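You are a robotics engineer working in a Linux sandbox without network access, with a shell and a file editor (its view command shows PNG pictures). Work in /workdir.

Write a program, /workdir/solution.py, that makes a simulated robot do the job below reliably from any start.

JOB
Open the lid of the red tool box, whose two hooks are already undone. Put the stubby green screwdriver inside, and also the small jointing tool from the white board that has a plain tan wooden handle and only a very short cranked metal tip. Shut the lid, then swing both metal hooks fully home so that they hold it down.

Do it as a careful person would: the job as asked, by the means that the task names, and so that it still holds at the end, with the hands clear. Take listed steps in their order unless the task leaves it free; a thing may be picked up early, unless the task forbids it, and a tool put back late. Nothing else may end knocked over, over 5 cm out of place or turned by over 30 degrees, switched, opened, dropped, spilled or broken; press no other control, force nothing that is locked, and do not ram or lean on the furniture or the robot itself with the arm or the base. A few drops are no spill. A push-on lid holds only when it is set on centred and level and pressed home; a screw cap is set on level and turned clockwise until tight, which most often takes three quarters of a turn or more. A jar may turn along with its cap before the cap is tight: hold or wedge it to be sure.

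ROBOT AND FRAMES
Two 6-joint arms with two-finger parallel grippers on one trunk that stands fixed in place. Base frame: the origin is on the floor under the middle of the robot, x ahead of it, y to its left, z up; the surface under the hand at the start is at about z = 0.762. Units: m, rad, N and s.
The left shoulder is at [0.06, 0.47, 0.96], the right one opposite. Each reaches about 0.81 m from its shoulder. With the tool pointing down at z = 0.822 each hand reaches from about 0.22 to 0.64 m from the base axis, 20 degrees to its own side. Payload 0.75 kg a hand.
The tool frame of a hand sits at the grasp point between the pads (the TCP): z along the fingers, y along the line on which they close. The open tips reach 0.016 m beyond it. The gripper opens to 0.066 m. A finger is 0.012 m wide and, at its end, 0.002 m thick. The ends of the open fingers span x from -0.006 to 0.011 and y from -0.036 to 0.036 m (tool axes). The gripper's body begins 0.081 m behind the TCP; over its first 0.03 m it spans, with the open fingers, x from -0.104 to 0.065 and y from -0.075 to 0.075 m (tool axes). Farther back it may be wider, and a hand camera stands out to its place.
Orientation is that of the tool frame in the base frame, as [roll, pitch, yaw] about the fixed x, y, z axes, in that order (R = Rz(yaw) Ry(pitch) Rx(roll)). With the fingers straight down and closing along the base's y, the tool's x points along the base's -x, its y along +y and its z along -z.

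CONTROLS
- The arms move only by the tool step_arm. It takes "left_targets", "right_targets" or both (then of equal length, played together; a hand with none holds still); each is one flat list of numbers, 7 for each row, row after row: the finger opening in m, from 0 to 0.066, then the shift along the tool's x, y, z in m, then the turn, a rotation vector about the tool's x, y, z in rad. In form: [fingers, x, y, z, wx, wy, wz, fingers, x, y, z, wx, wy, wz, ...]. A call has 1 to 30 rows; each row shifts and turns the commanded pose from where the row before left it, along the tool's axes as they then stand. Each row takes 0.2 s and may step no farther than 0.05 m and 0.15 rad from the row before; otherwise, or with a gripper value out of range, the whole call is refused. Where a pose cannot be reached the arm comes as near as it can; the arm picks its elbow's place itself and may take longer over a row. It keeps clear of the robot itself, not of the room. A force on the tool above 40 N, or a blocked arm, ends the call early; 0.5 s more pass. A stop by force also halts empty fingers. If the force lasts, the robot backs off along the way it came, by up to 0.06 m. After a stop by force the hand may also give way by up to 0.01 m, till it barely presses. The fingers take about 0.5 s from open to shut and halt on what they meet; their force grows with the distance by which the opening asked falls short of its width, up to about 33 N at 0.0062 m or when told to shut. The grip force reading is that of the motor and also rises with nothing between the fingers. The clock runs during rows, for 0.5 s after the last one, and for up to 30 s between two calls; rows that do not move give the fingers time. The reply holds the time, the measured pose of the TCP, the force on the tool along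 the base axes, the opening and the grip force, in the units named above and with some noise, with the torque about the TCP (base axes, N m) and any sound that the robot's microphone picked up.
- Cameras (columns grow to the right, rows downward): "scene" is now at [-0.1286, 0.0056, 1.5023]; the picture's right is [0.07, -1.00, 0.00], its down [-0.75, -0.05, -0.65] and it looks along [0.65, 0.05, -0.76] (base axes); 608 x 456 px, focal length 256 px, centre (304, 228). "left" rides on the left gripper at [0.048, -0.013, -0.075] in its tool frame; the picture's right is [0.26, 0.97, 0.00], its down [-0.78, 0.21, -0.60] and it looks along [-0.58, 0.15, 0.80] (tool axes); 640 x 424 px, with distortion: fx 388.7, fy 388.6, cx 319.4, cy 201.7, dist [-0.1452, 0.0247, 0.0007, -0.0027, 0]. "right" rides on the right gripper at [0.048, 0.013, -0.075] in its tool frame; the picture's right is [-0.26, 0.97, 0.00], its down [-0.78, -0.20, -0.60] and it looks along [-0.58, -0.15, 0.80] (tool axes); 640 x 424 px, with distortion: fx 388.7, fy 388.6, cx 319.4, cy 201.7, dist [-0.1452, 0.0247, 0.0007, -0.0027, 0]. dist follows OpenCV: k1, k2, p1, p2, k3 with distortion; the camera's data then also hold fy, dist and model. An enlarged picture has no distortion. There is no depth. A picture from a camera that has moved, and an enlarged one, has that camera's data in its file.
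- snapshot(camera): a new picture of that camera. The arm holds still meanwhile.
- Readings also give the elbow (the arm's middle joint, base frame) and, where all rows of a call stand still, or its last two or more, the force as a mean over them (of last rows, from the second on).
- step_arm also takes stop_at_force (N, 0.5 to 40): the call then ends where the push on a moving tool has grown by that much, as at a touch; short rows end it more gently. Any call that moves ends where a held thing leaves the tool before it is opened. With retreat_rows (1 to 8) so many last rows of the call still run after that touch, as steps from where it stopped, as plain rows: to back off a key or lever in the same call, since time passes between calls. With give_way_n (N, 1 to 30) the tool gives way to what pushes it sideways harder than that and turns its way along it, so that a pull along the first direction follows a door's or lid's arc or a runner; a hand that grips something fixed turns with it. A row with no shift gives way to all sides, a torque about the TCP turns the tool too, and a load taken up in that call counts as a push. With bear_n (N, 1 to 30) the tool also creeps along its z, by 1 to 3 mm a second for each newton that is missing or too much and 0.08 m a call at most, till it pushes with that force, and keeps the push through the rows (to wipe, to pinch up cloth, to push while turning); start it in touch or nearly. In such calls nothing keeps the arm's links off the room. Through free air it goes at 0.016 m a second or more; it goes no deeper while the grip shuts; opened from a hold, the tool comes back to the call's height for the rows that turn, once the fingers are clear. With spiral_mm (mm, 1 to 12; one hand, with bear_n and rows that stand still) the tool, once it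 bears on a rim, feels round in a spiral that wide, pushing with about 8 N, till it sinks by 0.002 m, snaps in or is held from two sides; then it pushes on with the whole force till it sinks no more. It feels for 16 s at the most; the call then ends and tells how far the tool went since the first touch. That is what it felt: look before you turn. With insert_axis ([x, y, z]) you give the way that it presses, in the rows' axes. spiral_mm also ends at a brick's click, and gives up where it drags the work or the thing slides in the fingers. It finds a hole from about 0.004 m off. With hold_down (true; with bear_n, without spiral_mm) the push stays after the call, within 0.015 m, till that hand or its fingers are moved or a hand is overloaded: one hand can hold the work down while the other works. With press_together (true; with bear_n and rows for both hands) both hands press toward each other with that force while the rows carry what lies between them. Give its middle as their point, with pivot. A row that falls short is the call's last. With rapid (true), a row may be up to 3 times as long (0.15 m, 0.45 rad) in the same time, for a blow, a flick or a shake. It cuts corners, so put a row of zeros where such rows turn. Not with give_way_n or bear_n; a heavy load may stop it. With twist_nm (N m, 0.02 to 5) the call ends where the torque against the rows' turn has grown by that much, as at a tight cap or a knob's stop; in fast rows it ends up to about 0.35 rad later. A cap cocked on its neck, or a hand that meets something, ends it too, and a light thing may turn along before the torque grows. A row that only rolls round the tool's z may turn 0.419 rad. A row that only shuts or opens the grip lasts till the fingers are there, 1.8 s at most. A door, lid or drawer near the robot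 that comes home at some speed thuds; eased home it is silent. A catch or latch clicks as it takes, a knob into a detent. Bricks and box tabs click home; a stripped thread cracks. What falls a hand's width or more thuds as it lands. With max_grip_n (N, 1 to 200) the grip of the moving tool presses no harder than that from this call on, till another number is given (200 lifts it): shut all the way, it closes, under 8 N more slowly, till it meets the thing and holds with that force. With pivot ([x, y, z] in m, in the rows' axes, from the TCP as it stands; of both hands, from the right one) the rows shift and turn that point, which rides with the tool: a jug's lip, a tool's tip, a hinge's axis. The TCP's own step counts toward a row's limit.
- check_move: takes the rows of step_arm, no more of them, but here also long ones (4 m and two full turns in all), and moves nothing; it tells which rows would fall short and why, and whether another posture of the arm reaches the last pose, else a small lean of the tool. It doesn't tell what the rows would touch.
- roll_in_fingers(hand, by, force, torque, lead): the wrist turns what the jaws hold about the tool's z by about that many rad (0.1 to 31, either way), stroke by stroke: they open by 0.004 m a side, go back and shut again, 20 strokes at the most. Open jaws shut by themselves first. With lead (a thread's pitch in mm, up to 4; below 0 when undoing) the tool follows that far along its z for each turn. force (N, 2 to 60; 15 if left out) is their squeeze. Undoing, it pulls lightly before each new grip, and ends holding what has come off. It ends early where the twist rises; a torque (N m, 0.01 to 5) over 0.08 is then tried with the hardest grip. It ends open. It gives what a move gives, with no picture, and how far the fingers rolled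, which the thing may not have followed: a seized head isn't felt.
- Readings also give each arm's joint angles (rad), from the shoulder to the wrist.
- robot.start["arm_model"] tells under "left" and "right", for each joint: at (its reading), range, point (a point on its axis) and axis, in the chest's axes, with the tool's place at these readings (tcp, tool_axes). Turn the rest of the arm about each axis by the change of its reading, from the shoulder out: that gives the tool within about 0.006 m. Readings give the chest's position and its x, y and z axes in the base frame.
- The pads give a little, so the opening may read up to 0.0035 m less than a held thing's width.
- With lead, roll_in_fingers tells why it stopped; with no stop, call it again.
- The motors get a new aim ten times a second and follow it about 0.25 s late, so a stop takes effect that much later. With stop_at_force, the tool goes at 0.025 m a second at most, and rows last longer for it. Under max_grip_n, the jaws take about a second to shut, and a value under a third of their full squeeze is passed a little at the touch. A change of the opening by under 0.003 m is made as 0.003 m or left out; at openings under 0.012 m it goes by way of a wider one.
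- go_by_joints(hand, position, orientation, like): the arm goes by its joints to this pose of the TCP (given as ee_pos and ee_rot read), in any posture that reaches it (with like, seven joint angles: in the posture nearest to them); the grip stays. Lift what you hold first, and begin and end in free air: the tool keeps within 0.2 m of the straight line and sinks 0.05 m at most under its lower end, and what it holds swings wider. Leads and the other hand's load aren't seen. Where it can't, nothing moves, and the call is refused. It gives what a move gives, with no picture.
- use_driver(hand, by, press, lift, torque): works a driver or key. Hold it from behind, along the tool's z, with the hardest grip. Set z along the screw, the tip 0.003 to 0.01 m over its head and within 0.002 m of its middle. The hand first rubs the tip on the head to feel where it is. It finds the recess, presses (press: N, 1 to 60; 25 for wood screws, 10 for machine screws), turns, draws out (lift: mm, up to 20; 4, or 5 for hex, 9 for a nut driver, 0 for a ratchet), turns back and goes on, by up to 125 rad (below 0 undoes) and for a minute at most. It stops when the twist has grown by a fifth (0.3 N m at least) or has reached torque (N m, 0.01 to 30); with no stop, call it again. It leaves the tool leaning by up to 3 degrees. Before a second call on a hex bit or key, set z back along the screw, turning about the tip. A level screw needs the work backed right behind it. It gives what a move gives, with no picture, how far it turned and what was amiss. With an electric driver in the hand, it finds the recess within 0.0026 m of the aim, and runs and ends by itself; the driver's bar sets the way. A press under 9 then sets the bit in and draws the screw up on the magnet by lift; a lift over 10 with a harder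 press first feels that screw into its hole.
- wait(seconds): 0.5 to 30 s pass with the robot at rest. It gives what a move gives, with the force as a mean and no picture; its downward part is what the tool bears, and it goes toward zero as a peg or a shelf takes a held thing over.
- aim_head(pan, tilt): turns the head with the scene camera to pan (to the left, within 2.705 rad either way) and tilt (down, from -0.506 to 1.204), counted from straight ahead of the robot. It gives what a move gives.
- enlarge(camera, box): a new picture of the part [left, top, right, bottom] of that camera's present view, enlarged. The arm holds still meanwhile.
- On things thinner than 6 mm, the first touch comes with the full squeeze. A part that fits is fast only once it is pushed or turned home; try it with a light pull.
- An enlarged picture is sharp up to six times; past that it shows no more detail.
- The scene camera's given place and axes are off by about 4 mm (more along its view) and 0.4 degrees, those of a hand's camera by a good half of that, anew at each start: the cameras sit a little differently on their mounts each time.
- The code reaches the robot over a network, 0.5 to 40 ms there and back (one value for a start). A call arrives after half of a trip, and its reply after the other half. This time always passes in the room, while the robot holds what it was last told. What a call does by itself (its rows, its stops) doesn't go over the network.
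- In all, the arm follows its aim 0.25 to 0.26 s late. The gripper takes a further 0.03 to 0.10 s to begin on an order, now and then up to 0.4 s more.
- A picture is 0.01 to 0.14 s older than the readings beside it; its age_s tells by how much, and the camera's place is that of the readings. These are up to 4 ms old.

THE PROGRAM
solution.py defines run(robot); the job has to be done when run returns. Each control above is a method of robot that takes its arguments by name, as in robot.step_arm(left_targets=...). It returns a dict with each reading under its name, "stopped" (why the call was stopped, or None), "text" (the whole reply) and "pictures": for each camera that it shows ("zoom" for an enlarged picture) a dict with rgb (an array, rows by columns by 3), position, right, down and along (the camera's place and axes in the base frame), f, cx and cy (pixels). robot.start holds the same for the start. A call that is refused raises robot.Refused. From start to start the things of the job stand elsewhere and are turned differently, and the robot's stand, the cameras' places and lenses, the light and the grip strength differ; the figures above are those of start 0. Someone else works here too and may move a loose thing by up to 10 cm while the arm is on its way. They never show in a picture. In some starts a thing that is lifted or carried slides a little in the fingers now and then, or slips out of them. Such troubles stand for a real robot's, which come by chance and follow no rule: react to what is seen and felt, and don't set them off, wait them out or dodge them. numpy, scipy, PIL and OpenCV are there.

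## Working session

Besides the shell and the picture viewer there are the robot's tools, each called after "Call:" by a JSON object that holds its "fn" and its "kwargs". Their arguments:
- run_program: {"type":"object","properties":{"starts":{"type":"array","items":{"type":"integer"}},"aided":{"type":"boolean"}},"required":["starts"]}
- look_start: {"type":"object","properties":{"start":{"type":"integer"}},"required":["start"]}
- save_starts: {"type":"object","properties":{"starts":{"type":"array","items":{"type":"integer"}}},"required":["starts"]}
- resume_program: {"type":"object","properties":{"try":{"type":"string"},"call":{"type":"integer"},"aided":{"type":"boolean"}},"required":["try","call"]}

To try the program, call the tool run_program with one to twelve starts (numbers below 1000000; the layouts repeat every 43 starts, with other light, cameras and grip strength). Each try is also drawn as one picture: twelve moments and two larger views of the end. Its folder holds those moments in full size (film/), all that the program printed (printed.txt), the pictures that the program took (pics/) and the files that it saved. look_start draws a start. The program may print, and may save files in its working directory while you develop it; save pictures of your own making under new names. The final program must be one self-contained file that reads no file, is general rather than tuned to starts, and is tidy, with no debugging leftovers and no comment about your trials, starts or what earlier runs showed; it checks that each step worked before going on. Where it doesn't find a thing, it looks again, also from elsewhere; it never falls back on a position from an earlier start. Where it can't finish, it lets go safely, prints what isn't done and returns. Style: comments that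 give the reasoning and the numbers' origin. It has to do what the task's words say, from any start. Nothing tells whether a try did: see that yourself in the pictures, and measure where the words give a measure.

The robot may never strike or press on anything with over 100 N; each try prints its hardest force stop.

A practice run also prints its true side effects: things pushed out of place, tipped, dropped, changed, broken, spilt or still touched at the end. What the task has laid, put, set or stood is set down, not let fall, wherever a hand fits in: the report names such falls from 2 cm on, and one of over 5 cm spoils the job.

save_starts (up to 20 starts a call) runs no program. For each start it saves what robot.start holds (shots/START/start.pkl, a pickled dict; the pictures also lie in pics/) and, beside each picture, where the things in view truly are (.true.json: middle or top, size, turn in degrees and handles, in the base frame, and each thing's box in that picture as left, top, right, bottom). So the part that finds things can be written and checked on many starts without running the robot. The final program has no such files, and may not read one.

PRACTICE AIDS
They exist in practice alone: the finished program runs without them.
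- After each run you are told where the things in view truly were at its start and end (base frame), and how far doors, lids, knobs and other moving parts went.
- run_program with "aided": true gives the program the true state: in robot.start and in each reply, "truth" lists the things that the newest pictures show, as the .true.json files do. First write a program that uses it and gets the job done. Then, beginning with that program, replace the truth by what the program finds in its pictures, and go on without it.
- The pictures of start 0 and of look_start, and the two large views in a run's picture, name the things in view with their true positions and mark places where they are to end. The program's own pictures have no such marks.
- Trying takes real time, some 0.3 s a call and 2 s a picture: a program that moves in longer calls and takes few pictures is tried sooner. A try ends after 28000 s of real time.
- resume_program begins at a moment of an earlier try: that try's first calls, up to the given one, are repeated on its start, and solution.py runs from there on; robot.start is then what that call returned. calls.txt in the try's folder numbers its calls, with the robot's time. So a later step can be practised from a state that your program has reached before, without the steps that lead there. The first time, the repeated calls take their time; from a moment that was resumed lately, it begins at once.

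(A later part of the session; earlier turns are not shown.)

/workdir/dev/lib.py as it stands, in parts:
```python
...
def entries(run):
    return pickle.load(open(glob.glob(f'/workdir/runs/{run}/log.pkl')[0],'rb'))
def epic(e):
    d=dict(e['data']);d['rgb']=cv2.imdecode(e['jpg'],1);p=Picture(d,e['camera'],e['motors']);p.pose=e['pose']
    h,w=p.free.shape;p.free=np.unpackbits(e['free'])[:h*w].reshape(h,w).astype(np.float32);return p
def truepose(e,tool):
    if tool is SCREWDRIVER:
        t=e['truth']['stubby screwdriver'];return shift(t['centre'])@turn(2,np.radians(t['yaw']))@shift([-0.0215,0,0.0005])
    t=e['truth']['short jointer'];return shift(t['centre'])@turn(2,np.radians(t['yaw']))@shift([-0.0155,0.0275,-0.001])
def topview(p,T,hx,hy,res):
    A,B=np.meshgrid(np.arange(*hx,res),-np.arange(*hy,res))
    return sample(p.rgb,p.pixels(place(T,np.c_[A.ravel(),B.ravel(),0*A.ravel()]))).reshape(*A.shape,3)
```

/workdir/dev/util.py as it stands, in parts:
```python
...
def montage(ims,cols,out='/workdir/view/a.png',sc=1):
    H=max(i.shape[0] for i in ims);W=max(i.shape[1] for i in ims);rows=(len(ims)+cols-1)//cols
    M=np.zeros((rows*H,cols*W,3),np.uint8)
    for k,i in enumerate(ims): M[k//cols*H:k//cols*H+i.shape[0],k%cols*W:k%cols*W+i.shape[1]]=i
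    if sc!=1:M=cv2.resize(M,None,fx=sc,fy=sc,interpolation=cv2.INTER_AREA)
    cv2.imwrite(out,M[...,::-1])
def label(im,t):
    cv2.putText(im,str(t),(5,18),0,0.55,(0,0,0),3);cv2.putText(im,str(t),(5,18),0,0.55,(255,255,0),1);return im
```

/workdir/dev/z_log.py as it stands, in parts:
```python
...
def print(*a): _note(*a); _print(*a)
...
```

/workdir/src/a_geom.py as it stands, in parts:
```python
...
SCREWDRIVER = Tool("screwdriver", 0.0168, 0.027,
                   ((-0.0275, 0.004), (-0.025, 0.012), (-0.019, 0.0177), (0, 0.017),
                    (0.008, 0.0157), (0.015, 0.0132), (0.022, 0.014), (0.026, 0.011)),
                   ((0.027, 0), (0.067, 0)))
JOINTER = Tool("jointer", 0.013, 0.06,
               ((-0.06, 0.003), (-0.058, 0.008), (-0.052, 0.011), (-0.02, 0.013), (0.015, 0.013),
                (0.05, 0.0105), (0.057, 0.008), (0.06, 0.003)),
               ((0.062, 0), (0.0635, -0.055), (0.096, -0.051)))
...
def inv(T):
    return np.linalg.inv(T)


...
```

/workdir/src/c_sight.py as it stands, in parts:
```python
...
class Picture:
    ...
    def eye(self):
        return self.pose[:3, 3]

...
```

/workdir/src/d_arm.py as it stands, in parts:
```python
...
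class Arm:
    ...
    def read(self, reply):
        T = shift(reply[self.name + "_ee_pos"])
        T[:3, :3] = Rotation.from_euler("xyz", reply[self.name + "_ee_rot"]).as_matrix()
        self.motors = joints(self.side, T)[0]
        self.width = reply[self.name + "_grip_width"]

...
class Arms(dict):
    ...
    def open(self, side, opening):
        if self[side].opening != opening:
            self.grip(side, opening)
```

```bash
cd /workdir && cat src/f_job.py
```

```text
# ---------------------------------------------------------------- the job
SLIDE, LID, ENDS = "slide", "lid", (-1, 1)         # pieces of work are named by these, by a tool or by a hook's end
Held = namedtuple("Held", "tool side grasp way_back")


class Job:
    def __init__(self, robot):
        self.robot = robot
        self.estimate = Estimate()
        self.arms = Arms(robot, self.estimate)
        self.overview = Picture(robot.start["pictures"]["scene"], HEAD, None)
        self.home = None                   # where the box belongs
        self.tin = self.edge = None
        self.calibrated = False
        self.lid = 0
        self.places = {}                   # of the tools outside the box, as last seen
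        self.stowed = {}                   # of those laid in it, in its frame
        self.held = None
        self.pushes = dict.fromkeys(ENDS, 0)
        self.hooked = set()
        self.way_out = []                  # the moves that take the hands safely off their work

    @property
    def box(self):
        return self.estimate.box

    # ------------------------------------------------------------ what is in the way
    def room(self, weight=1, but=None):
        """The solids beside the box.  The weight is for when a hand is to come close to them."""
        tin = [] if self.tin is None else tin_solids(self.tin, weight)
        tools = [tool_solid(tool, pose) for tool, pose in self.places.items() if tool is not but]
        return BODY + tin + tools + [slab(TABLE, weight)]

    def room_for(self, tool, box):
        """What a hand that stows a tool has to mind."""
        return self.room(3, tool) + [tool_solid(t, box @ pose) for t, pose in self.stowed.items()]

    def obstacles(self, side):
        """All that a travelling arm keeps off.  The clutter on the board is under 70 mm high."""
        box = [] if self.home is None else box_solids(self.box, self.lid)
        return self.room() + [slab(TABLE + 0.07)] + box + arm_solids(-side, self.arms[-side].q)

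    # ------------------------------------------------------------ getting about
    def travel(self, side, pose):
        arm = self.arms[side]
        way = plan_travel(side, arm.q, joints(side, pose)[0], arm.opening, self.obstacles(side),
                          arm.load)
        if way is None:
            raise Trouble(f"the {arm.name} arm finds no free way")
        self.arms.play({side: way}, FAST)

    def park(self, *sides):
        """Takes hands up and aside, out of the scene camera's sight of the bench."""
        for side in sides or NAME:
            rest = shift([0.28, -0.55 * side, 1.16]) @ DOWN
            if apart(self.arms[side].pose, rest)[0] > 0.05:
                self.travel(side, rest)

    def approach(self, side, path, opening):
        """Goes to the first pose of a path at the box and looks.  Returns the path, corrected."""
        before = self.box
        self.arms.open(side, opening)
        self.travel(side, path[0])
        self.check_box(self.look(side))
        if apart(before, self.box)[0] > 0.015:
            raise Trouble("the box has been moved")
        return self.box @ inv(before) @ path

    def letting_go(self, side, opening, path):
        return [partial(self.arms.open, side, opening),
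                partial(self.arms.follow, side, path, 2 * SLOW)]

    def leave(self, way_out=None):
        """Takes the hands off their work.  If that is interrupted, a further call goes on."""
        self.way_out = way_out or self.way_out
        while self.way_out:
            self.way_out[0]()
            del self.way_out[0]

    # ------------------------------------------------------------ looking
    def develop(self, data, camera):
        picture = Picture(data, camera, self.arms[camera].motors if camera else None)
        picture.pose = self.estimate.camera(picture)
        balls = [arm_balls(side, arm.q, arm.width, arm.load) for side, arm in self.arms.items()]
        picture.mask(*(np.concatenate(part) for part in zip(*balls)))
        return picture

    def look(self, side):
        return self.develop(self.robot.snapshot(camera=NAME[side])["pictures"][NAME[side]], side)

    def zoom(self, point, radius):
        """The scene camera's enlarged picture of what lies within this radius of a point."""
        size = np.array(self.overview.rgb.shape[1::-1])
        half = radius * self.overview.focal[0] / np.linalg.norm(point - self.overview.eye)
        half = np.minimum(half * size / size[1], size / 2)
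        middle = np.clip(self.overview.pixels(np.asarray(point)), half, size - half)
        frame = [int(round(value)) for value in np.r_[middle - half, middle + half]]
        return self.develop(self.robot.enlarge(camera="scene", box=frame)["pictures"]["zoom"], HEAD)

    def view(self, side, target, distance, wish=-Z, near=None):
        """Takes a hand's camera to see a point, and looks."""
        arm = self.arms[side]
        plan = plan_view(target, distance, wish, side, arm.mount, arm.q if near is None else near,
                         self.obstacles(side))
        if not plan:
            raise Trouble(f"the {arm.name} camera can't be brought to look")
        self.arms.open(side, OPEN)
        self.travel(side, plan.path[0])
        return self.look(side)

    def learn(self, picture):
        tin = [] if self.tin is None else tin_solids(self.tin)
        return self.estimate.learn(picture, self.lid, BODY[:1] + tin)

    def check_box(self, picture):
        """Refines the box's pose from a hand's picture, or else from the scene camera's."""
        if not self.learn(picture) and not self.learn(self.zoom(self.box[:3, 3] + 0.1 * Z, 0.27)):
            raise Trouble("the box is not where it was")

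    def survey(self):
        """Finds out where the box stands and whether it is open."""
        self.park()
        if self.home is not None:
            picture = self.zoom(self.box[:3, 3] + 0.1 * Z, 0.29)
            self.lid = lid_seen(picture, self.box)
            self.estimate.loosen_box(0.004)
            if self.learn(picture):
                return
        picture = self.zoom([0.42, 0, TABLE + 0.1], 0.4)
        _, x, y, yaw, self.lid = max((*search_box(picture, angle), angle)
                                     for angle in ((0,) if self.home is None else (0, LID_OPEN)))
        before = self.box
        if self.home is not None and not self.lid and np.cos(yaw - yaw_of(before)) < 0:
            yaw += np.pi
        self.estimate.set_box(on_bench(x, y, yaw), 0.01)
        if not self.learn(picture):
            self.estimate.set_box(before, 0.01)
            raise Trouble("the tool box is not to be seen")
        if self.home is None:
            self.find_front()
            self.home = self.box

    def find_front(self):
        """Turns the box's frame so that its x points to the side with the hooks."""
        self.estimate.x[2] += np.pi * (self.box[0, 0] > 0)
        picture = self.zoom(place(self.box, [[HALF_W, 0, 0.1]])[0], 0.17)
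        self.learn(picture)
        scores = [hook_scores(picture, self.box, end) for end in ENDS]
        note("front", [(float(s.max().round(2)), float(np.median(s).round(2)), int(s.argmax() - 10)) for s in scores])
        self.estimate.x[2] -= np.pi * (np.mean([s.max() - np.median(s) for s in scores]) < 0.12)

    def find_tin(self):
        """Finds the tin, the one tall thing beside the box, and the bench's near edge."""
        picture = self.zoom([0.42, 0.1, TABLE + 0.1], 0.4)
        self.learn(picture)
        score, self.tin = search_tin(picture, search_tin(picture)[1])
        self.edge = bench_edge(picture, box_solids(self.box, self.lid) + tin_solids(self.tin))
        note("tin", score, self.tin, self.edge)

    def calibrate(self):
        """Shows the box to each hand's camera from two postures, to learn that arm's offsets."""
        for side in NAME:
            middle = self.box[:3, 3] + 0.1 * Z
            inward = unit((middle - shoulder(side)) * [1, 1, 0])
            for wish in (0.7 * inward - Z, 0.5 * np.cross(inward, Z) * side - 0.2 * inward - Z):
                self.check_box(self.view(side, middle - 0.04 * inward, 0.33, wish))
            self.park(side)
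        self.calibrated = True

    # ------------------------------------------------------------ the lid
    def take_handle(self, side, path):
        path = self.approach(side, path, BAR_OPENING)
        self.way_out[:0] = self.letting_go(side, BAR_OPENING, path[1::-1])
        self.arms.move(side, between(path[0], path[1], 0.6))
        self.arms.settle(side, path[1])
        if not 0.005 < self.arms.grip(side, 0, 20) < 0.017:
            raise Trouble("the fingers missed the lid's handle")
        return path

    def lowering(self, side, path):
        """The moves that ease the lid home by its handle and let go; path begins where it is held."""
        return [partial(self.arms.follow, side, path[:-1], ease=0.025),
                *self.letting_go(side, BAR_OPENING, path[-2:])]

    def raising(self, side, swing):
        """The moves that carry the lid to wide open on the forked fingers and draw them off."""
        return [partial(self.arms.follow, side, swing[2:-1], ease=0.015),
                partial(self.arms.follow, side, swing[-2:], 2 * SLOW)]

    def lid_plans(self):
        """Plans for the handle and the fork, with their paths in the box's frame."""
        ease, *plans = plan_lid(self.box, self.room())
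        if ease < -0.5:
            raise Trouble("the lid is out of reach")
        return [plan and plan._replace(path=inv(self.box) @ plan.path) for plan in plans]

    def open_lid(self):
        handle, fork = self.lid_plans()
        path = self.take_handle(handle.side, self.box @ handle.path)
        self.way_out = self.lowering(handle.side, path[-2::-1])
        self.arms.move(handle.side, path[2:-1], ease=0 if fork else 0.015)
        self.estimate.loosen_box(0.002)
        way_out = self.letting_go(handle.side, BAR_OPENING, path[-2:])
        if fork:
            self.lid = RELAY
            self.arms.settle(handle.side, path[-2], 0.003)
            swing = self.approach(fork.side, self.box @ fork.path, OPEN)
            self.way_out[:0] = self.letting_go(fork.side, OPEN, swing[2::-1])
            self.arms.move(fork.side, between(swing[0], swing[1], 0.4))
            self.arms.move(fork.side, swing[1:3])
            way_out += [partial(self.park, handle.side), *self.raising(fork.side, swing)]
        self.leave(way_out)
        self.lid = LID_OPEN

    def shut_lid(self):
        handle, fork = self.lid_plans()
        way_out = []
        if fork:
            swing = self.approach(fork.side, self.box @ fork.path[::-1], OPEN)[::-1]
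            self.way_out = self.raising(fork.side, swing)
            self.arms.move(fork.side, between(swing[-1], swing[-2], 0.4))
            self.arms.move(fork.side, swing[-2:1:-1])
            self.arms.settle(fork.side, swing[2], 0.003)
            self.lid = RELAY
            self.estimate.loosen_box(0.002)
            way_out = [partial(self.arms.follow, fork.side, swing[2::-1]),
                       partial(self.park, fork.side)]
        path = self.take_handle(handle.side, self.box @ handle.path[::-1])
        self.leave(way_out + self.lowering(handle.side, path[1:]))
        self.lid = 0

    # ------------------------------------------------------------ the tools
    def pick(self, tool):
        pose = self.places[tool]
        _, pick = plan_stow(tool, pose, self.box, self.room_for(tool, self.box))
        if not pick:
            raise Trouble(f"no hand can both take the {tool.name} and lay it in the box")
        side, arm, opening = pick.side, self.arms[pick.side], tool_opening(tool)
        path, near = inv(pose) @ pick.path, joints(side, pick.path[0])[0]
        self.spot(tool, self.view(side, pose[:3, 3], 0.22, near=near))
        self.travel(side, self.places[tool] @ path[0])
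        self.spot(tool, self.look(side))
        self.way_out = self.letting_go(side, opening, self.places[tool] @ path[2::-1])
        self.arms.settle(side, self.places[tool] @ path[1], 0.004)
        self.spot(tool, self.look(side))
        path = self.places[tool] @ path
        self.arms.open(side, opening)
        self.arms.settle(side, path[2])
        width = self.arms.grip(side, 0)
        note("grip", tool.name, width)
        if abs(width - 2 * tool.radius) > 0.008:
            raise Trouble(f"the fingers missed the {tool.name}")
        grasp = grasp_of(self.places.pop(tool), arm.pose)
        arm.load = tool_balls(tool, inv(grasp))
        self.held = Held(tool, side, grasp, path[:1:-1])
        self.leave([partial(self.arms.follow, side, path[2:], 2 * SLOW)])

    def check_grip(self):
        """Makes sure that the tool is still between the fingers."""
        tool, side, grasp, _ = self.held
        arm = self.arms[side]
        if abs(arm.width - 2 * tool.radius) > 0.009:
            self.held = arm.load = None
            raise Trouble(f"the {tool.name} has slipped out of the fingers")

    def lay(self, way):
        """Lowers the held tool along a way, from the first pose of it, and lets go."""
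        tool, side, grasp, _ = self.held
        arm = self.arms[side]
        self.way_out = [partial(self.arms.follow, side, way[::-1], 2 * SLOW)]
        self.arms.move(side, between(way[-2], way[-1], 0.5) if len(way) == 2 else way[1:-1], 2 * SLOW)
        self.arms.settle(side, way[-1], 0.003)
        self.check_grip()
        laid = arm.pose @ inv(grasp)
        self.held = arm.load = None
        self.leave(self.letting_go(side, tool_opening(tool), way[::-1]))
        return laid

    def put(self):
        tool, side, grasp, _ = self.held
        self.check_grip()
        put = self.lid and plan_put(tool, grasp, self.box, self.room_for(tool, self.box), side)
        if not put:
            self.put_back()
            raise Trouble(f"the {tool.name} can't be laid in the box as it was held")
        self.stowed[tool] = inv(self.box) @ self.lay(self.approach(side, put.path[::-1], 0))
        self.learn(self.look(side))

    def put_back(self):
        tool, side, _, way_back = self.held
        self.travel(side, way_back[0])
        self.places[tool] = self.lay(way_back)

    # ------------------------------------------------------------ the hooks
    def hook_angle(self, end):
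        """Measures a hook's angle, with the scene camera if that faces it, else with a hand's."""
        target = place(self.box, [[HALF_W + 0.01, end * (HOOK_Y + 0.015), HOOK_Z + 0.03]])[0]
        if self.box[0, 0] < 0:
            self.park()
            picture = self.zoom(target, 0.12)
        else:
            side = LEFT if end * self.box[1, 1] > 0 else RIGHT
            self.park(-side)
            picture = self.view(side, target, 0.2, -self.box[:3, 0] - Z)
        self.learn(picture)
        scores = hook_scores(picture, self.box, end)
        note("hook", end, scores.max().round(2), np.median(scores).round(2), scores.argmax() - 10)
        return np.radians(scores.argmax() - 10)

    def shut_hook(self, end):
        plan = plan_hook(self.box, self.room(), end)
        if not plan:
            raise Trouble("a hook is out of reach")
        side = plan.side
        path = self.approach(side, plan.path, HOOK_OPENING)
        inward = -end * self.box[:3, 1]
        back = shift(-0.012 * inward) @ path[-1]
        self.way_out = [partial(self.arms.follow, side, path[::-1])]
        self.arms.move(side, between(path[0], path[1], 0.4))
        self.arms.settle(side, path[1], 0.003)
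        self.arms.move(side, path[2:-1])
        self.pushes[end] += 1
        beyond = 0.005 + 0.003 * self.pushes[end]
        self.arms.move(side, [path[-1], shift(beyond * inward) @ path[-1]], pressing=True)
        note("hook pressed", (self.arms[side].pose[:3, 3] - path[-1, :3, 3]) @ self.box[:3, :3] * 1000)
        self.leave([partial(self.arms.move, side, [back, back @ slide(2, -0.06)], 2 * SLOW)])
        self.estimate.loosen_box(0.003)
        if self.hook_angle(end) > np.radians(6):
            raise Trouble("a hook is not fully home")
        self.hooked.add(end)

    # ------------------------------------------------------------ sliding the box
    def ease(self, box, work):
        """The merit of the best way to do a piece of work with the box standing here."""
        if work == SLIDE:
            return plan_slide(self.box, box, self.lid, self.room())[0] + 0.003
        if work == LID:
            return plan_lid(box, self.room())[0]
        if work in ENDS:
            return merit(plan_hook(box, self.room(), work))
        return plan_stow(work, self.places[work], box, self.room_for(work, box), 0.008)[0]

    def stands(self, overhang):
        """Free places for the box, as (how far its outline has to go, pose), the nearest first.

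        They reach no farther out than the box did at first, as the board lies beyond it.
        """
        x, y, yaw = grid(np.arange(0.3, 0.45, 0.02), self.home[1, 3] + np.arange(-0.15, 0.1, 0.03),
                         degrees(-40, 40, 10) + np.pi * (self.box[0, 0] < 0))
        boxes = on_bench(x, y, yaw)
        patch = np.array(grid(np.linspace(-1, 1, 9), np.linspace(-1, 1, 17), [1])).T
        outline = patch[np.abs(patch[:, :2]).max(1) == 1] * [HALF_W, HALF_L, 0.03]
        then = place(boxes, outline)
        free = ((clearance(then, 0, self.room()[:-1]) > 0.012) & (x - HALF_W > self.edge - overhang)
                & (then[..., 0].max(1) < place(self.home, outline)[:, 0].max() + 0.005))
        far = np.linalg.norm(then - place(self.box, outline), axis=2).mean(1)
        return sorted(zip(far[free], boxes[free]), key=lambda stand: stand[0])

    def make_room(self, now, later):
        """Slides the box if the work at hand goes badly where it stands.  Tells whether it did.

        A place is worth the least merit of that work, up to 11 mm, less 6 mm for each slide that
        it takes (to get there, and for the later work) and 2 mm for each 0.1 m of the way.
        """
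        def worth(box, works, cost, to_beat):
            least = 0.011
            cost += 0.006 * any(self.ease(box, work) < 0.005 for work in later)
            for work in works:
                if least - cost > to_beat:
                    least = min(least, self.ease(box, work))
            return least - cost

        best, goal = worth(self.box, now, 0, -2), None
        for far, stand in self.stands(0.02 if self.lid or LID in now else 0.06):
            cost = 0.006 + 0.02 * far
            if 0.011 - cost > best:
                best, goal = max((best, goal), (worth(stand, (SLIDE, *now), cost, best), stand),
                                 key=lambda option: option[0])
        if goal is not None and best > -0.5:
            self.slide_box(goal)
        return goal is not None and best > -0.5

    def restore_box(self):
        """Slides the box back to where it belongs, or as far that way as the hands can follow."""
        for share in (1, 0.9, 0.8, 0.65, 0.5):
            goal = between(self.box, self.home, share)
            if self.ease(goal, SLIDE) > 0.003:
                return self.slide_box(goal)
        raise Trouble("the box can't be slid back")

    def slide_box(self, goal):
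        _, plans = plan_slide(self.box, goal, self.lid, self.room())
        if not all(plans.values()):
            raise Trouble("the box's ends are out of reach")
        first = self.box
        for plan in plans.values():
            self.arms.grip(plan.side, 0, 10)
            self.travel(plan.side, plan.path[0])
        self.check_box(self.zoom(self.box[:3, 3] + 0.1 * Z, 0.27))
        if apart(first, self.box)[0] > 0.008:
            raise Trouble("the box has been moved")
        ways = np.array([between(first, goal, t) for t in (0, 0, 1 / 3, 2 / 3, 1, 1)])[:, :3, 1]

        def together(steps, depth, pace=SLOW, pressing=True):
            self.arms.play({plan.side: self.arms[plan.side].along(
                shift(-end * depth * ways[steps]) @ plan.path[steps])
                for end, plan in plans.items()}, pace, pressing)
            note("slide", [((self.arms[p.side].pose[:3, 3] - p.path[steps[-1], :3, 3]) @ between(first, goal, np.clip((steps[-1] - 1) / 3, 0, 1))[:3, :3] * 1000).round(1) for p in plans.values()])

        def let_go():
            for end, plan in plans.items():
                pose = shift(0.02 * end * ways[2]) @ self.arms[plan.side].pose
                self.arms.move(plan.side, [pose, slide(2, 0.04) @ pose], 2 * SLOW)

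        self.way_out = [let_go]
        together([1], 0, pressing=False)
        together([1], 0.03)
        self.estimate.set_box(goal, 0.015)
        together([2, 3, 4], 0.03, SLOW / 2)
        together([4], 0)
        self.leave([partial(together, [5], 0, pressing=False)])
        note("goal", goal[:2, 3], np.degrees(yaw_of(goal)))

    # ------------------------------------------------------------ the order of things
    def advance(self):
        """Looks how things stand and does the next step.  Tells whether all is done."""
        self.leave()
        self.survey()
        missing = tuple(tool for tool in TOOLS if tool not in self.stowed)
        undone = tuple(end for end in ENDS if end not in self.hooked)
        if self.tin is None:
            self.find_tin()
        if not self.calibrated:
            self.calibrate()
        elif self.held:
            self.put()
        elif missing:
            for tool in missing:
                if tool not in self.places:
                    self.find(tool)
            self.park()
            if self.make_room(*((missing[:1], ()) if self.lid else ((LID, *missing), undone))):
                pass
            elif self.lid:
                self.pick(missing[0])
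                self.put()
            else:
                self.open_lid()
        elif self.lid:
            if not self.make_room((LID,), undone):
                self.shut_lid()
        elif undone:
            if not self.make_room(undone[:1], undone[1:]):
                self.shut_hook(undone[0])
        elif apart(self.box, self.home)[0] > 0.03 or apart(self.box, self.home)[1] > 0.3:
            self.restore_box()
        else:
            return True
        return False


def run(robot):
    job = Job(robot)
    troubles = 0
    for _ in range(30):
        try:
            if job.advance():
                return
        except Trouble as trouble:
            print(f"Trouble: {trouble}")
            troubles += 1
            if troubles > 4:
                break
    print("Not done")
```

```bash
cd /workdir && cat dev/t4.py dev/util.py mk.sh dev/sub.py; ls runs; ls runs/012*; ls shots | wc -l; ls shots/0 shots/0/pics
```

```text
exec(open('lib.py').read())
def overlay(p,tool,st,col=(255,0,0),im=None):
    (l,v,u),w=tool_probes(p,tool,lying(tool,st[None]));im=show(p) if im is None else im
    for a,b,c,k in zip(u[0],v[0],w[0],l[0]):
        if c>0 and k<12:cv2.circle(im,(int(a-1),int(b-1)),1,col,-1)
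    return im
def tp(e,tool):
    T=truepose(e,tool);return T@shift([-0.002,-0.007,0])@turn(2,-0.07) if tool is JOINTER else T
if __name__=='__main__':
  ims=[]
  for run in sys.argv[1:]:
    for e in entries(run):
        w=e.get('what','')
        if w.startswith(('pick','find')):
            p=epic(e);tool=JOINTER if 'joint' in w else SCREWDRIVER;T=tp(e,tool);t=time.time()
            mid=T[:3,3]+[0.02,-0.03,0];f=scan_tool(p,tool,mid,0.3 if w.startswith('find') else 0.12);t1=time.time()
            far=np.linalg.norm(f[:,1:3]-f[0,1:3],axis=1)>0.03
            sc,st=fit_tool(p,tool,f[0,1:],e['camera']!=0)
            err=(st[:3]-T[:3,3])@T[:3,:3]*1000
            print(run[-7:],e['call'],tool.name[0],'cam',e['camera'],'%.2f %.2f | %.2f'%(f[0,0],f[far,0].max(initial=0),sc),err.round(1),np.degrees([(st[3]-yaw_of(T)+np.pi)%(2*np.pi)-np.pi,st[4]]).round(1),st[5],'%.1f %.1f'%(t1-t,time.time()-t1))
            ims.append(label(overlay(p,tool,st),e['call']))
  montage(ims[-12:],4,sc=0.75)
import json,pickle,cv2,numpy as np
from base import *
def loadpic(path):
    p=json.load(open(path.replace('.png','.json')))
    for k in('position','right','down','along','dist'):
        if k in p:p[k]=np.array(p[k],float)
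    p['rgb']=cv2.imread(path)[...,::-1].copy();return p
def start_truth(s):
    th={}
    for c in ['scene','left','right']:
        for t in json.load(open(f'/workdir/shots/{s%43}/pics/000_{c}.true.json'))['things']: th[t['name']]=t
    return th
def true_box(s):
    T=start_truth(s);c=np.array(T['tool box']['centre']);yaw=np.radians(T['tool box']['yaw'])
    l=T['tool box lid'];f1=np.array([np.sin(yaw),-np.cos(yaw),0]);f2=c-l['pivot'];f2[2]=0;f2=unit(f2);a=np.array(l['axis']);f3=unit(np.cross(UP,a))
    f=unit(f1+f3+0.7*f2);assert f1@f2>0.99 and f1@f3>0.99,(f1,f2,f3)
    return np.array([c[0],c[1],0.762]),np.column_stack([f,np.cross(UP,f),UP])
def project(p,X,C=None,R=None):
    C=p['position'] if C is None else C
    R=np.column_stack([p['right'],p['down'],p['along']]) if R is None else R
    d=(np.asarray(X)-C)@R;x=d[...,0]/d[...,2];y=d[...,1]/d[...,2]
    if 'dist' in p:
        k1,k2,p1,p2,_=p['dist'];r=x*x+y*y;k=1+k1*r+k2*r*r
        x,y=x*k+2*p1*x*y+p2*(r+2*x*x),y*k+p1*(r+2*y*y)+2*p2*x*y
    return np.stack([p['cx']+p['f']*x,p['cy']+p.get('fy',p['f'])*y],-1)
def rectify(p,o,a,b,la,lb,res,C=None,R=None):
    A,B=np.meshgrid(np.arange(la[0],la[1],res),np.arange(lb[0],lb[1],res))
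    uv=project(p,o+A[...,None]*a+B[...,None]*b,C,R).astype(np.float32)-0.5
    return cv2.remap(p['rgb'],uv[...,0],uv[...,1],cv2.INTER_CUBIC)
def box_edges(h=0.162):
    E=[]
    for z in(0,h):
        for s in(-1,1):
            E.append(([s*.095,-.2,z],[s*.095,.2,z]));E.append(([-.095,s*.2,z],[.095,s*.2,z]))
    for a in(-1,1):
        for b in(-1,1):E.append(([a*.095,b*.2,0],[a*.095,b*.2,h]))
    E+=[([0,-.055,.194],[0,.055,.194]),([0,-.055,h],[0,-.055,.194]),([0,.055,h],[0,.055,.194])]
    return np.array(E)
def draw(im,p,segs,col=(0,255,0),C=None,R=None):
    C_=p['position'] if C is None else C;R_=np.column_stack([p['right'],p['down'],p['along']]) if R is None else R
    for a,b in segs:
        X=np.linspace(a,b,60);d=(X-C_)@R_;ok=(d[:,2]>0.02)&(np.hypot(d[:,0],d[:,1])<1.4*d[:,2])
        uv=project(p,X,C,R)[ok]
        if len(uv)>1:cv2.polylines(im,[((uv-0.5)*16).astype(np.int32)],False,col,1,cv2.LINE_AA,4)
def montage(ims,cols,out='/workdir/view/a.png',sc=1):
    H=max(i.shape[0] for i in ims);W=max(i.shape[1] for i in ims);rows=(len(ims)+cols-1)//cols
    M=np.zeros((rows*H,cols*W,3),np.uint8)
    for k,i in enumerate(ims): M[k//cols*H:k//cols*H+i.shape[0],k%cols*W:k%cols*W+i.shape[1]]=i
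    if sc!=1:M=cv2.resize(M,None,fx=sc,fy=sc,interpolation=cv2.INTER_AREA)
    cv2.imwrite(out,M[...,::-1])
def label(im,t):
    cv2.putText(im,str(t),(5,18),0,0.55,(0,0,0),3);cv2.putText(im,str(t),(5,18),0,0.55,(255,255,0),1);return im
#!/bin/bash
cd /workdir; cat src/[a-y]_*.py "$@" > solution.py; python -m py_compile solution.py && wc -l solution.py
def sub(f,a,b):
    f='/workdir/'+f;s=open(f).read();assert s.count(a)==1,(s.count(a),f,a);open(f,'w').write(s.replace(a,b))
002_start1
005_start2
006_start2
007_start8
008_start13
008_start6
008_start8
008_start9
009_start25
010_start14
010_start21
010_start3
011_start8
012_start43
012_start56
runs/012_start43:
calls.txt
film
film.png
log.pkl
notes.txt
pics
printed.txt
solution.py

runs/012_start56:
calls.txt
film
film.png
log.pkl
notes.txt
pics
printed.txt
solution.py
43
shots/0:
pics
start.pkl

shots/0/pics:
000_left.json
000_left.png
000_left.true.json
000_right.json
000_right.png
000_right.true.json
000_scene.json
000_scene.png
000_scene.true.json
```

```bash
cd /workdir/dev && export OMP_NUM_THREADS=1 && cat > j1.py <<'E'
exec(open('lib.py').read())
ims=[]
for run in ['011_start8','012_start43']:
    for e in entries(run):
        w=e.get('what','')
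        if w.startswith(('pick','find')) and 'joint' in w:
            p=epic(e);T=truepose(e,JOINTER)
            print(run,e['call'],w,e['camera'],(inv(T)@p.pose)[:3,3])
            ims.append(label(cv2.resize(p.rgb,(640,424)),e['call']))
print(e['truth']['short jointer'])
montage(ims,4,sc=0.8)
E
python j1.py
```

```text
012_start43 18 find jointer 0 [-0.082  0.812  0.7  ]
012_start43 20 find jointer 1 [-0.05   0.053  0.331]
012_start43 81 pick jointer 1 [-0.02   0.003  0.224]
012_start43 83 pick jointer 1 [-0.123  0.034  0.123]
012_start43 85 pick jointer 1 [-0.079  0.027  0.097]
{'name': 'short jointer', 'centre': [0.374, -0.005, 0.778], 'size': [0.156, 0.081, 0.026], 'yaw': 137.0, 'tilt': 2, 'foot_top_z': [0.762, 0.793], 'call': 159}
```

View /workdir/view/a.png

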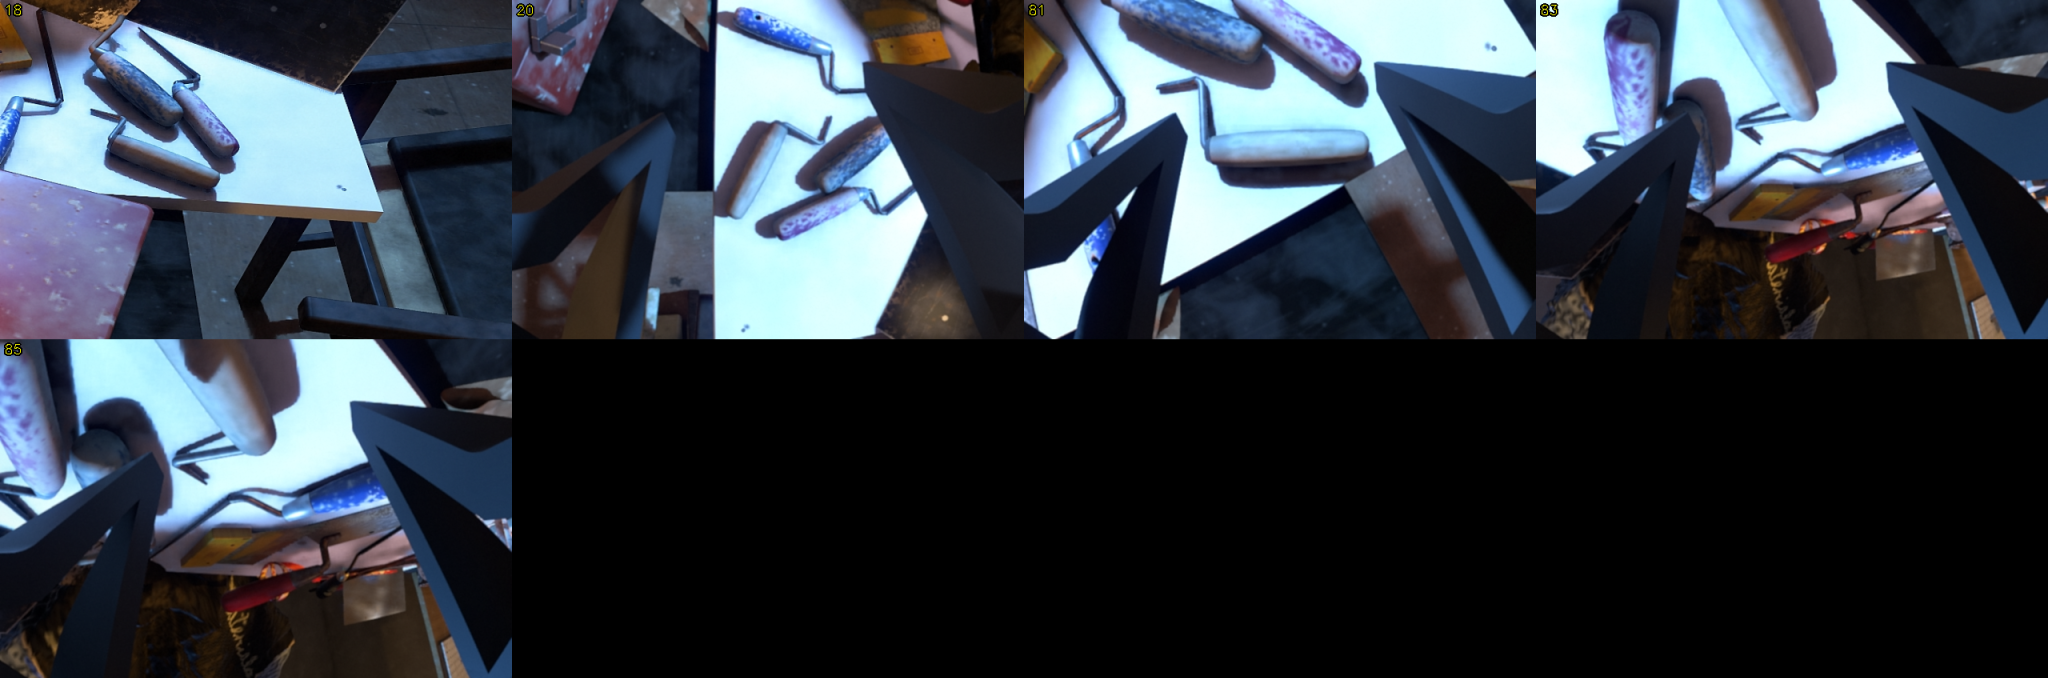

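```bash
cd /workdir/dev && export OMP_NUM_THREADS=1 && cat > j2.py <<'E'
exec(open('lib.py').read())
ims=[]
for run in ['012_start43']:
    for e in entries(run):
        if e['call'] in (18,20,81):
            p=epic(e);T=truepose(e,JOINTER)
            im=topview(p,T,(-0.08,0.12),(-0.04,0.09),0.0002).copy()
            for k in range(0,1000,50):
                im[:,k]=im[:,k]//2+ (60 if k!=400 else 127)
            for k in range(0,650,50):
                im[k]=im[k]//2+(60 if k!=200 else 127)
            ims.append(label(im,e['call']))
montage(ims,2,sc=1)
E
python j2.py
```

```text
(no output)
```

View /workdir/view/a.png

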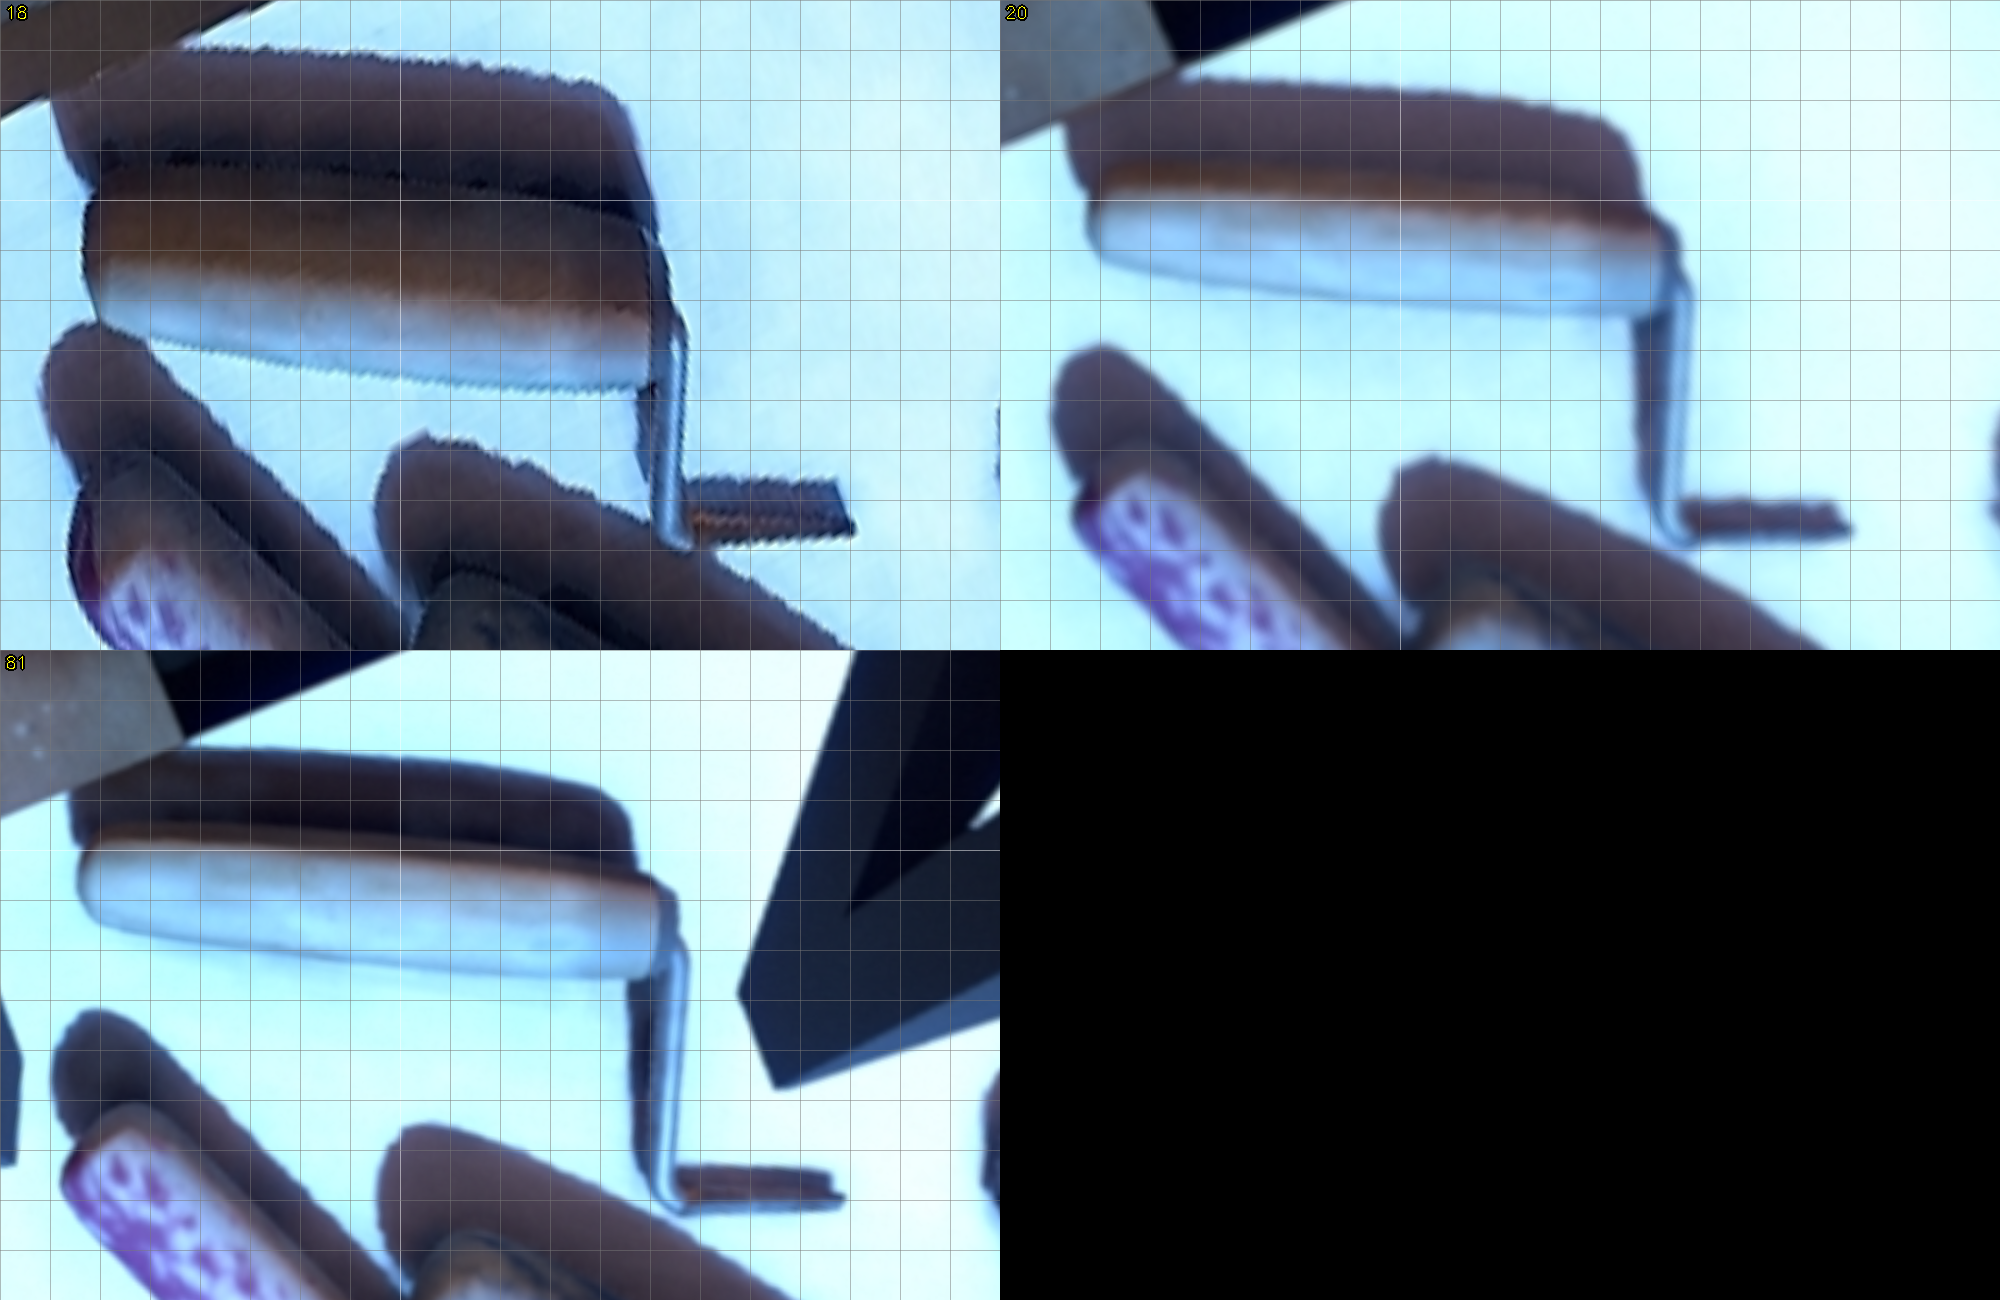

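```bash
cd /workdir/dev && export OMP_NUM_THREADS=1 && cat > j3.py <<'E'
exec(open('lib.py').read())
ims=[]
for run in ['012_start43','012_start56']:
    for e in entries(run):
        w=e.get('what','')
        if w.startswith(('pick','find')) and 'screw' in w and e['camera']:
            p=epic(e);T=truepose(e,SCREWDRIVER);eye=(inv(T)@p.pose)[:3,3]
            print(run,e['call'],w,e['camera'],eye)
            if eye[2]>0.18:
                im=topview(p,T,(-0.04,0.08),(-0.03,0.03),0.0002).copy()
                for k in range(0,600,50):
                    im[:,k]=im[:,k]//2+ (60 if k!=200 else 127)
                for k in range(0,300,50):
                    im[k]=im[k]//2+(60 if k!=150 else 127)
                ims.append(label(im,e['call']))
        if w.startswith('put'): ims.append(label(cv2.resize(epic(e).rgb,(453,300)),str(e['call'])+w))
montage(ims,3,sc=1)
E
python j3.py
```

```text
012_start43 60 pick screwdriver -1 [-0.016  0.004  0.222]
012_start43 62 pick screwdriver -1 [-0.09  -0.012  0.156]
012_start43 64 pick screwdriver -1 [-0.06  -0.009  0.112]
012_start56 89 pick screwdriver -1 [-0.016 -0.004  0.223]
012_start56 91 pick screwdriver -1 [-0.065 -0.011  0.17 ]
012_start56 93 pick screwdriver -1 [-0.047 -0.014  0.124]
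012_start56 107 pick screwdriver -1 [-0.02   0.001  0.222]
012_start56 109 pick screwdriver -1 [-0.066 -0.008  0.172]
012_start56 111 pick screwdriver -1 [-0.046 -0.014  0.123]
```

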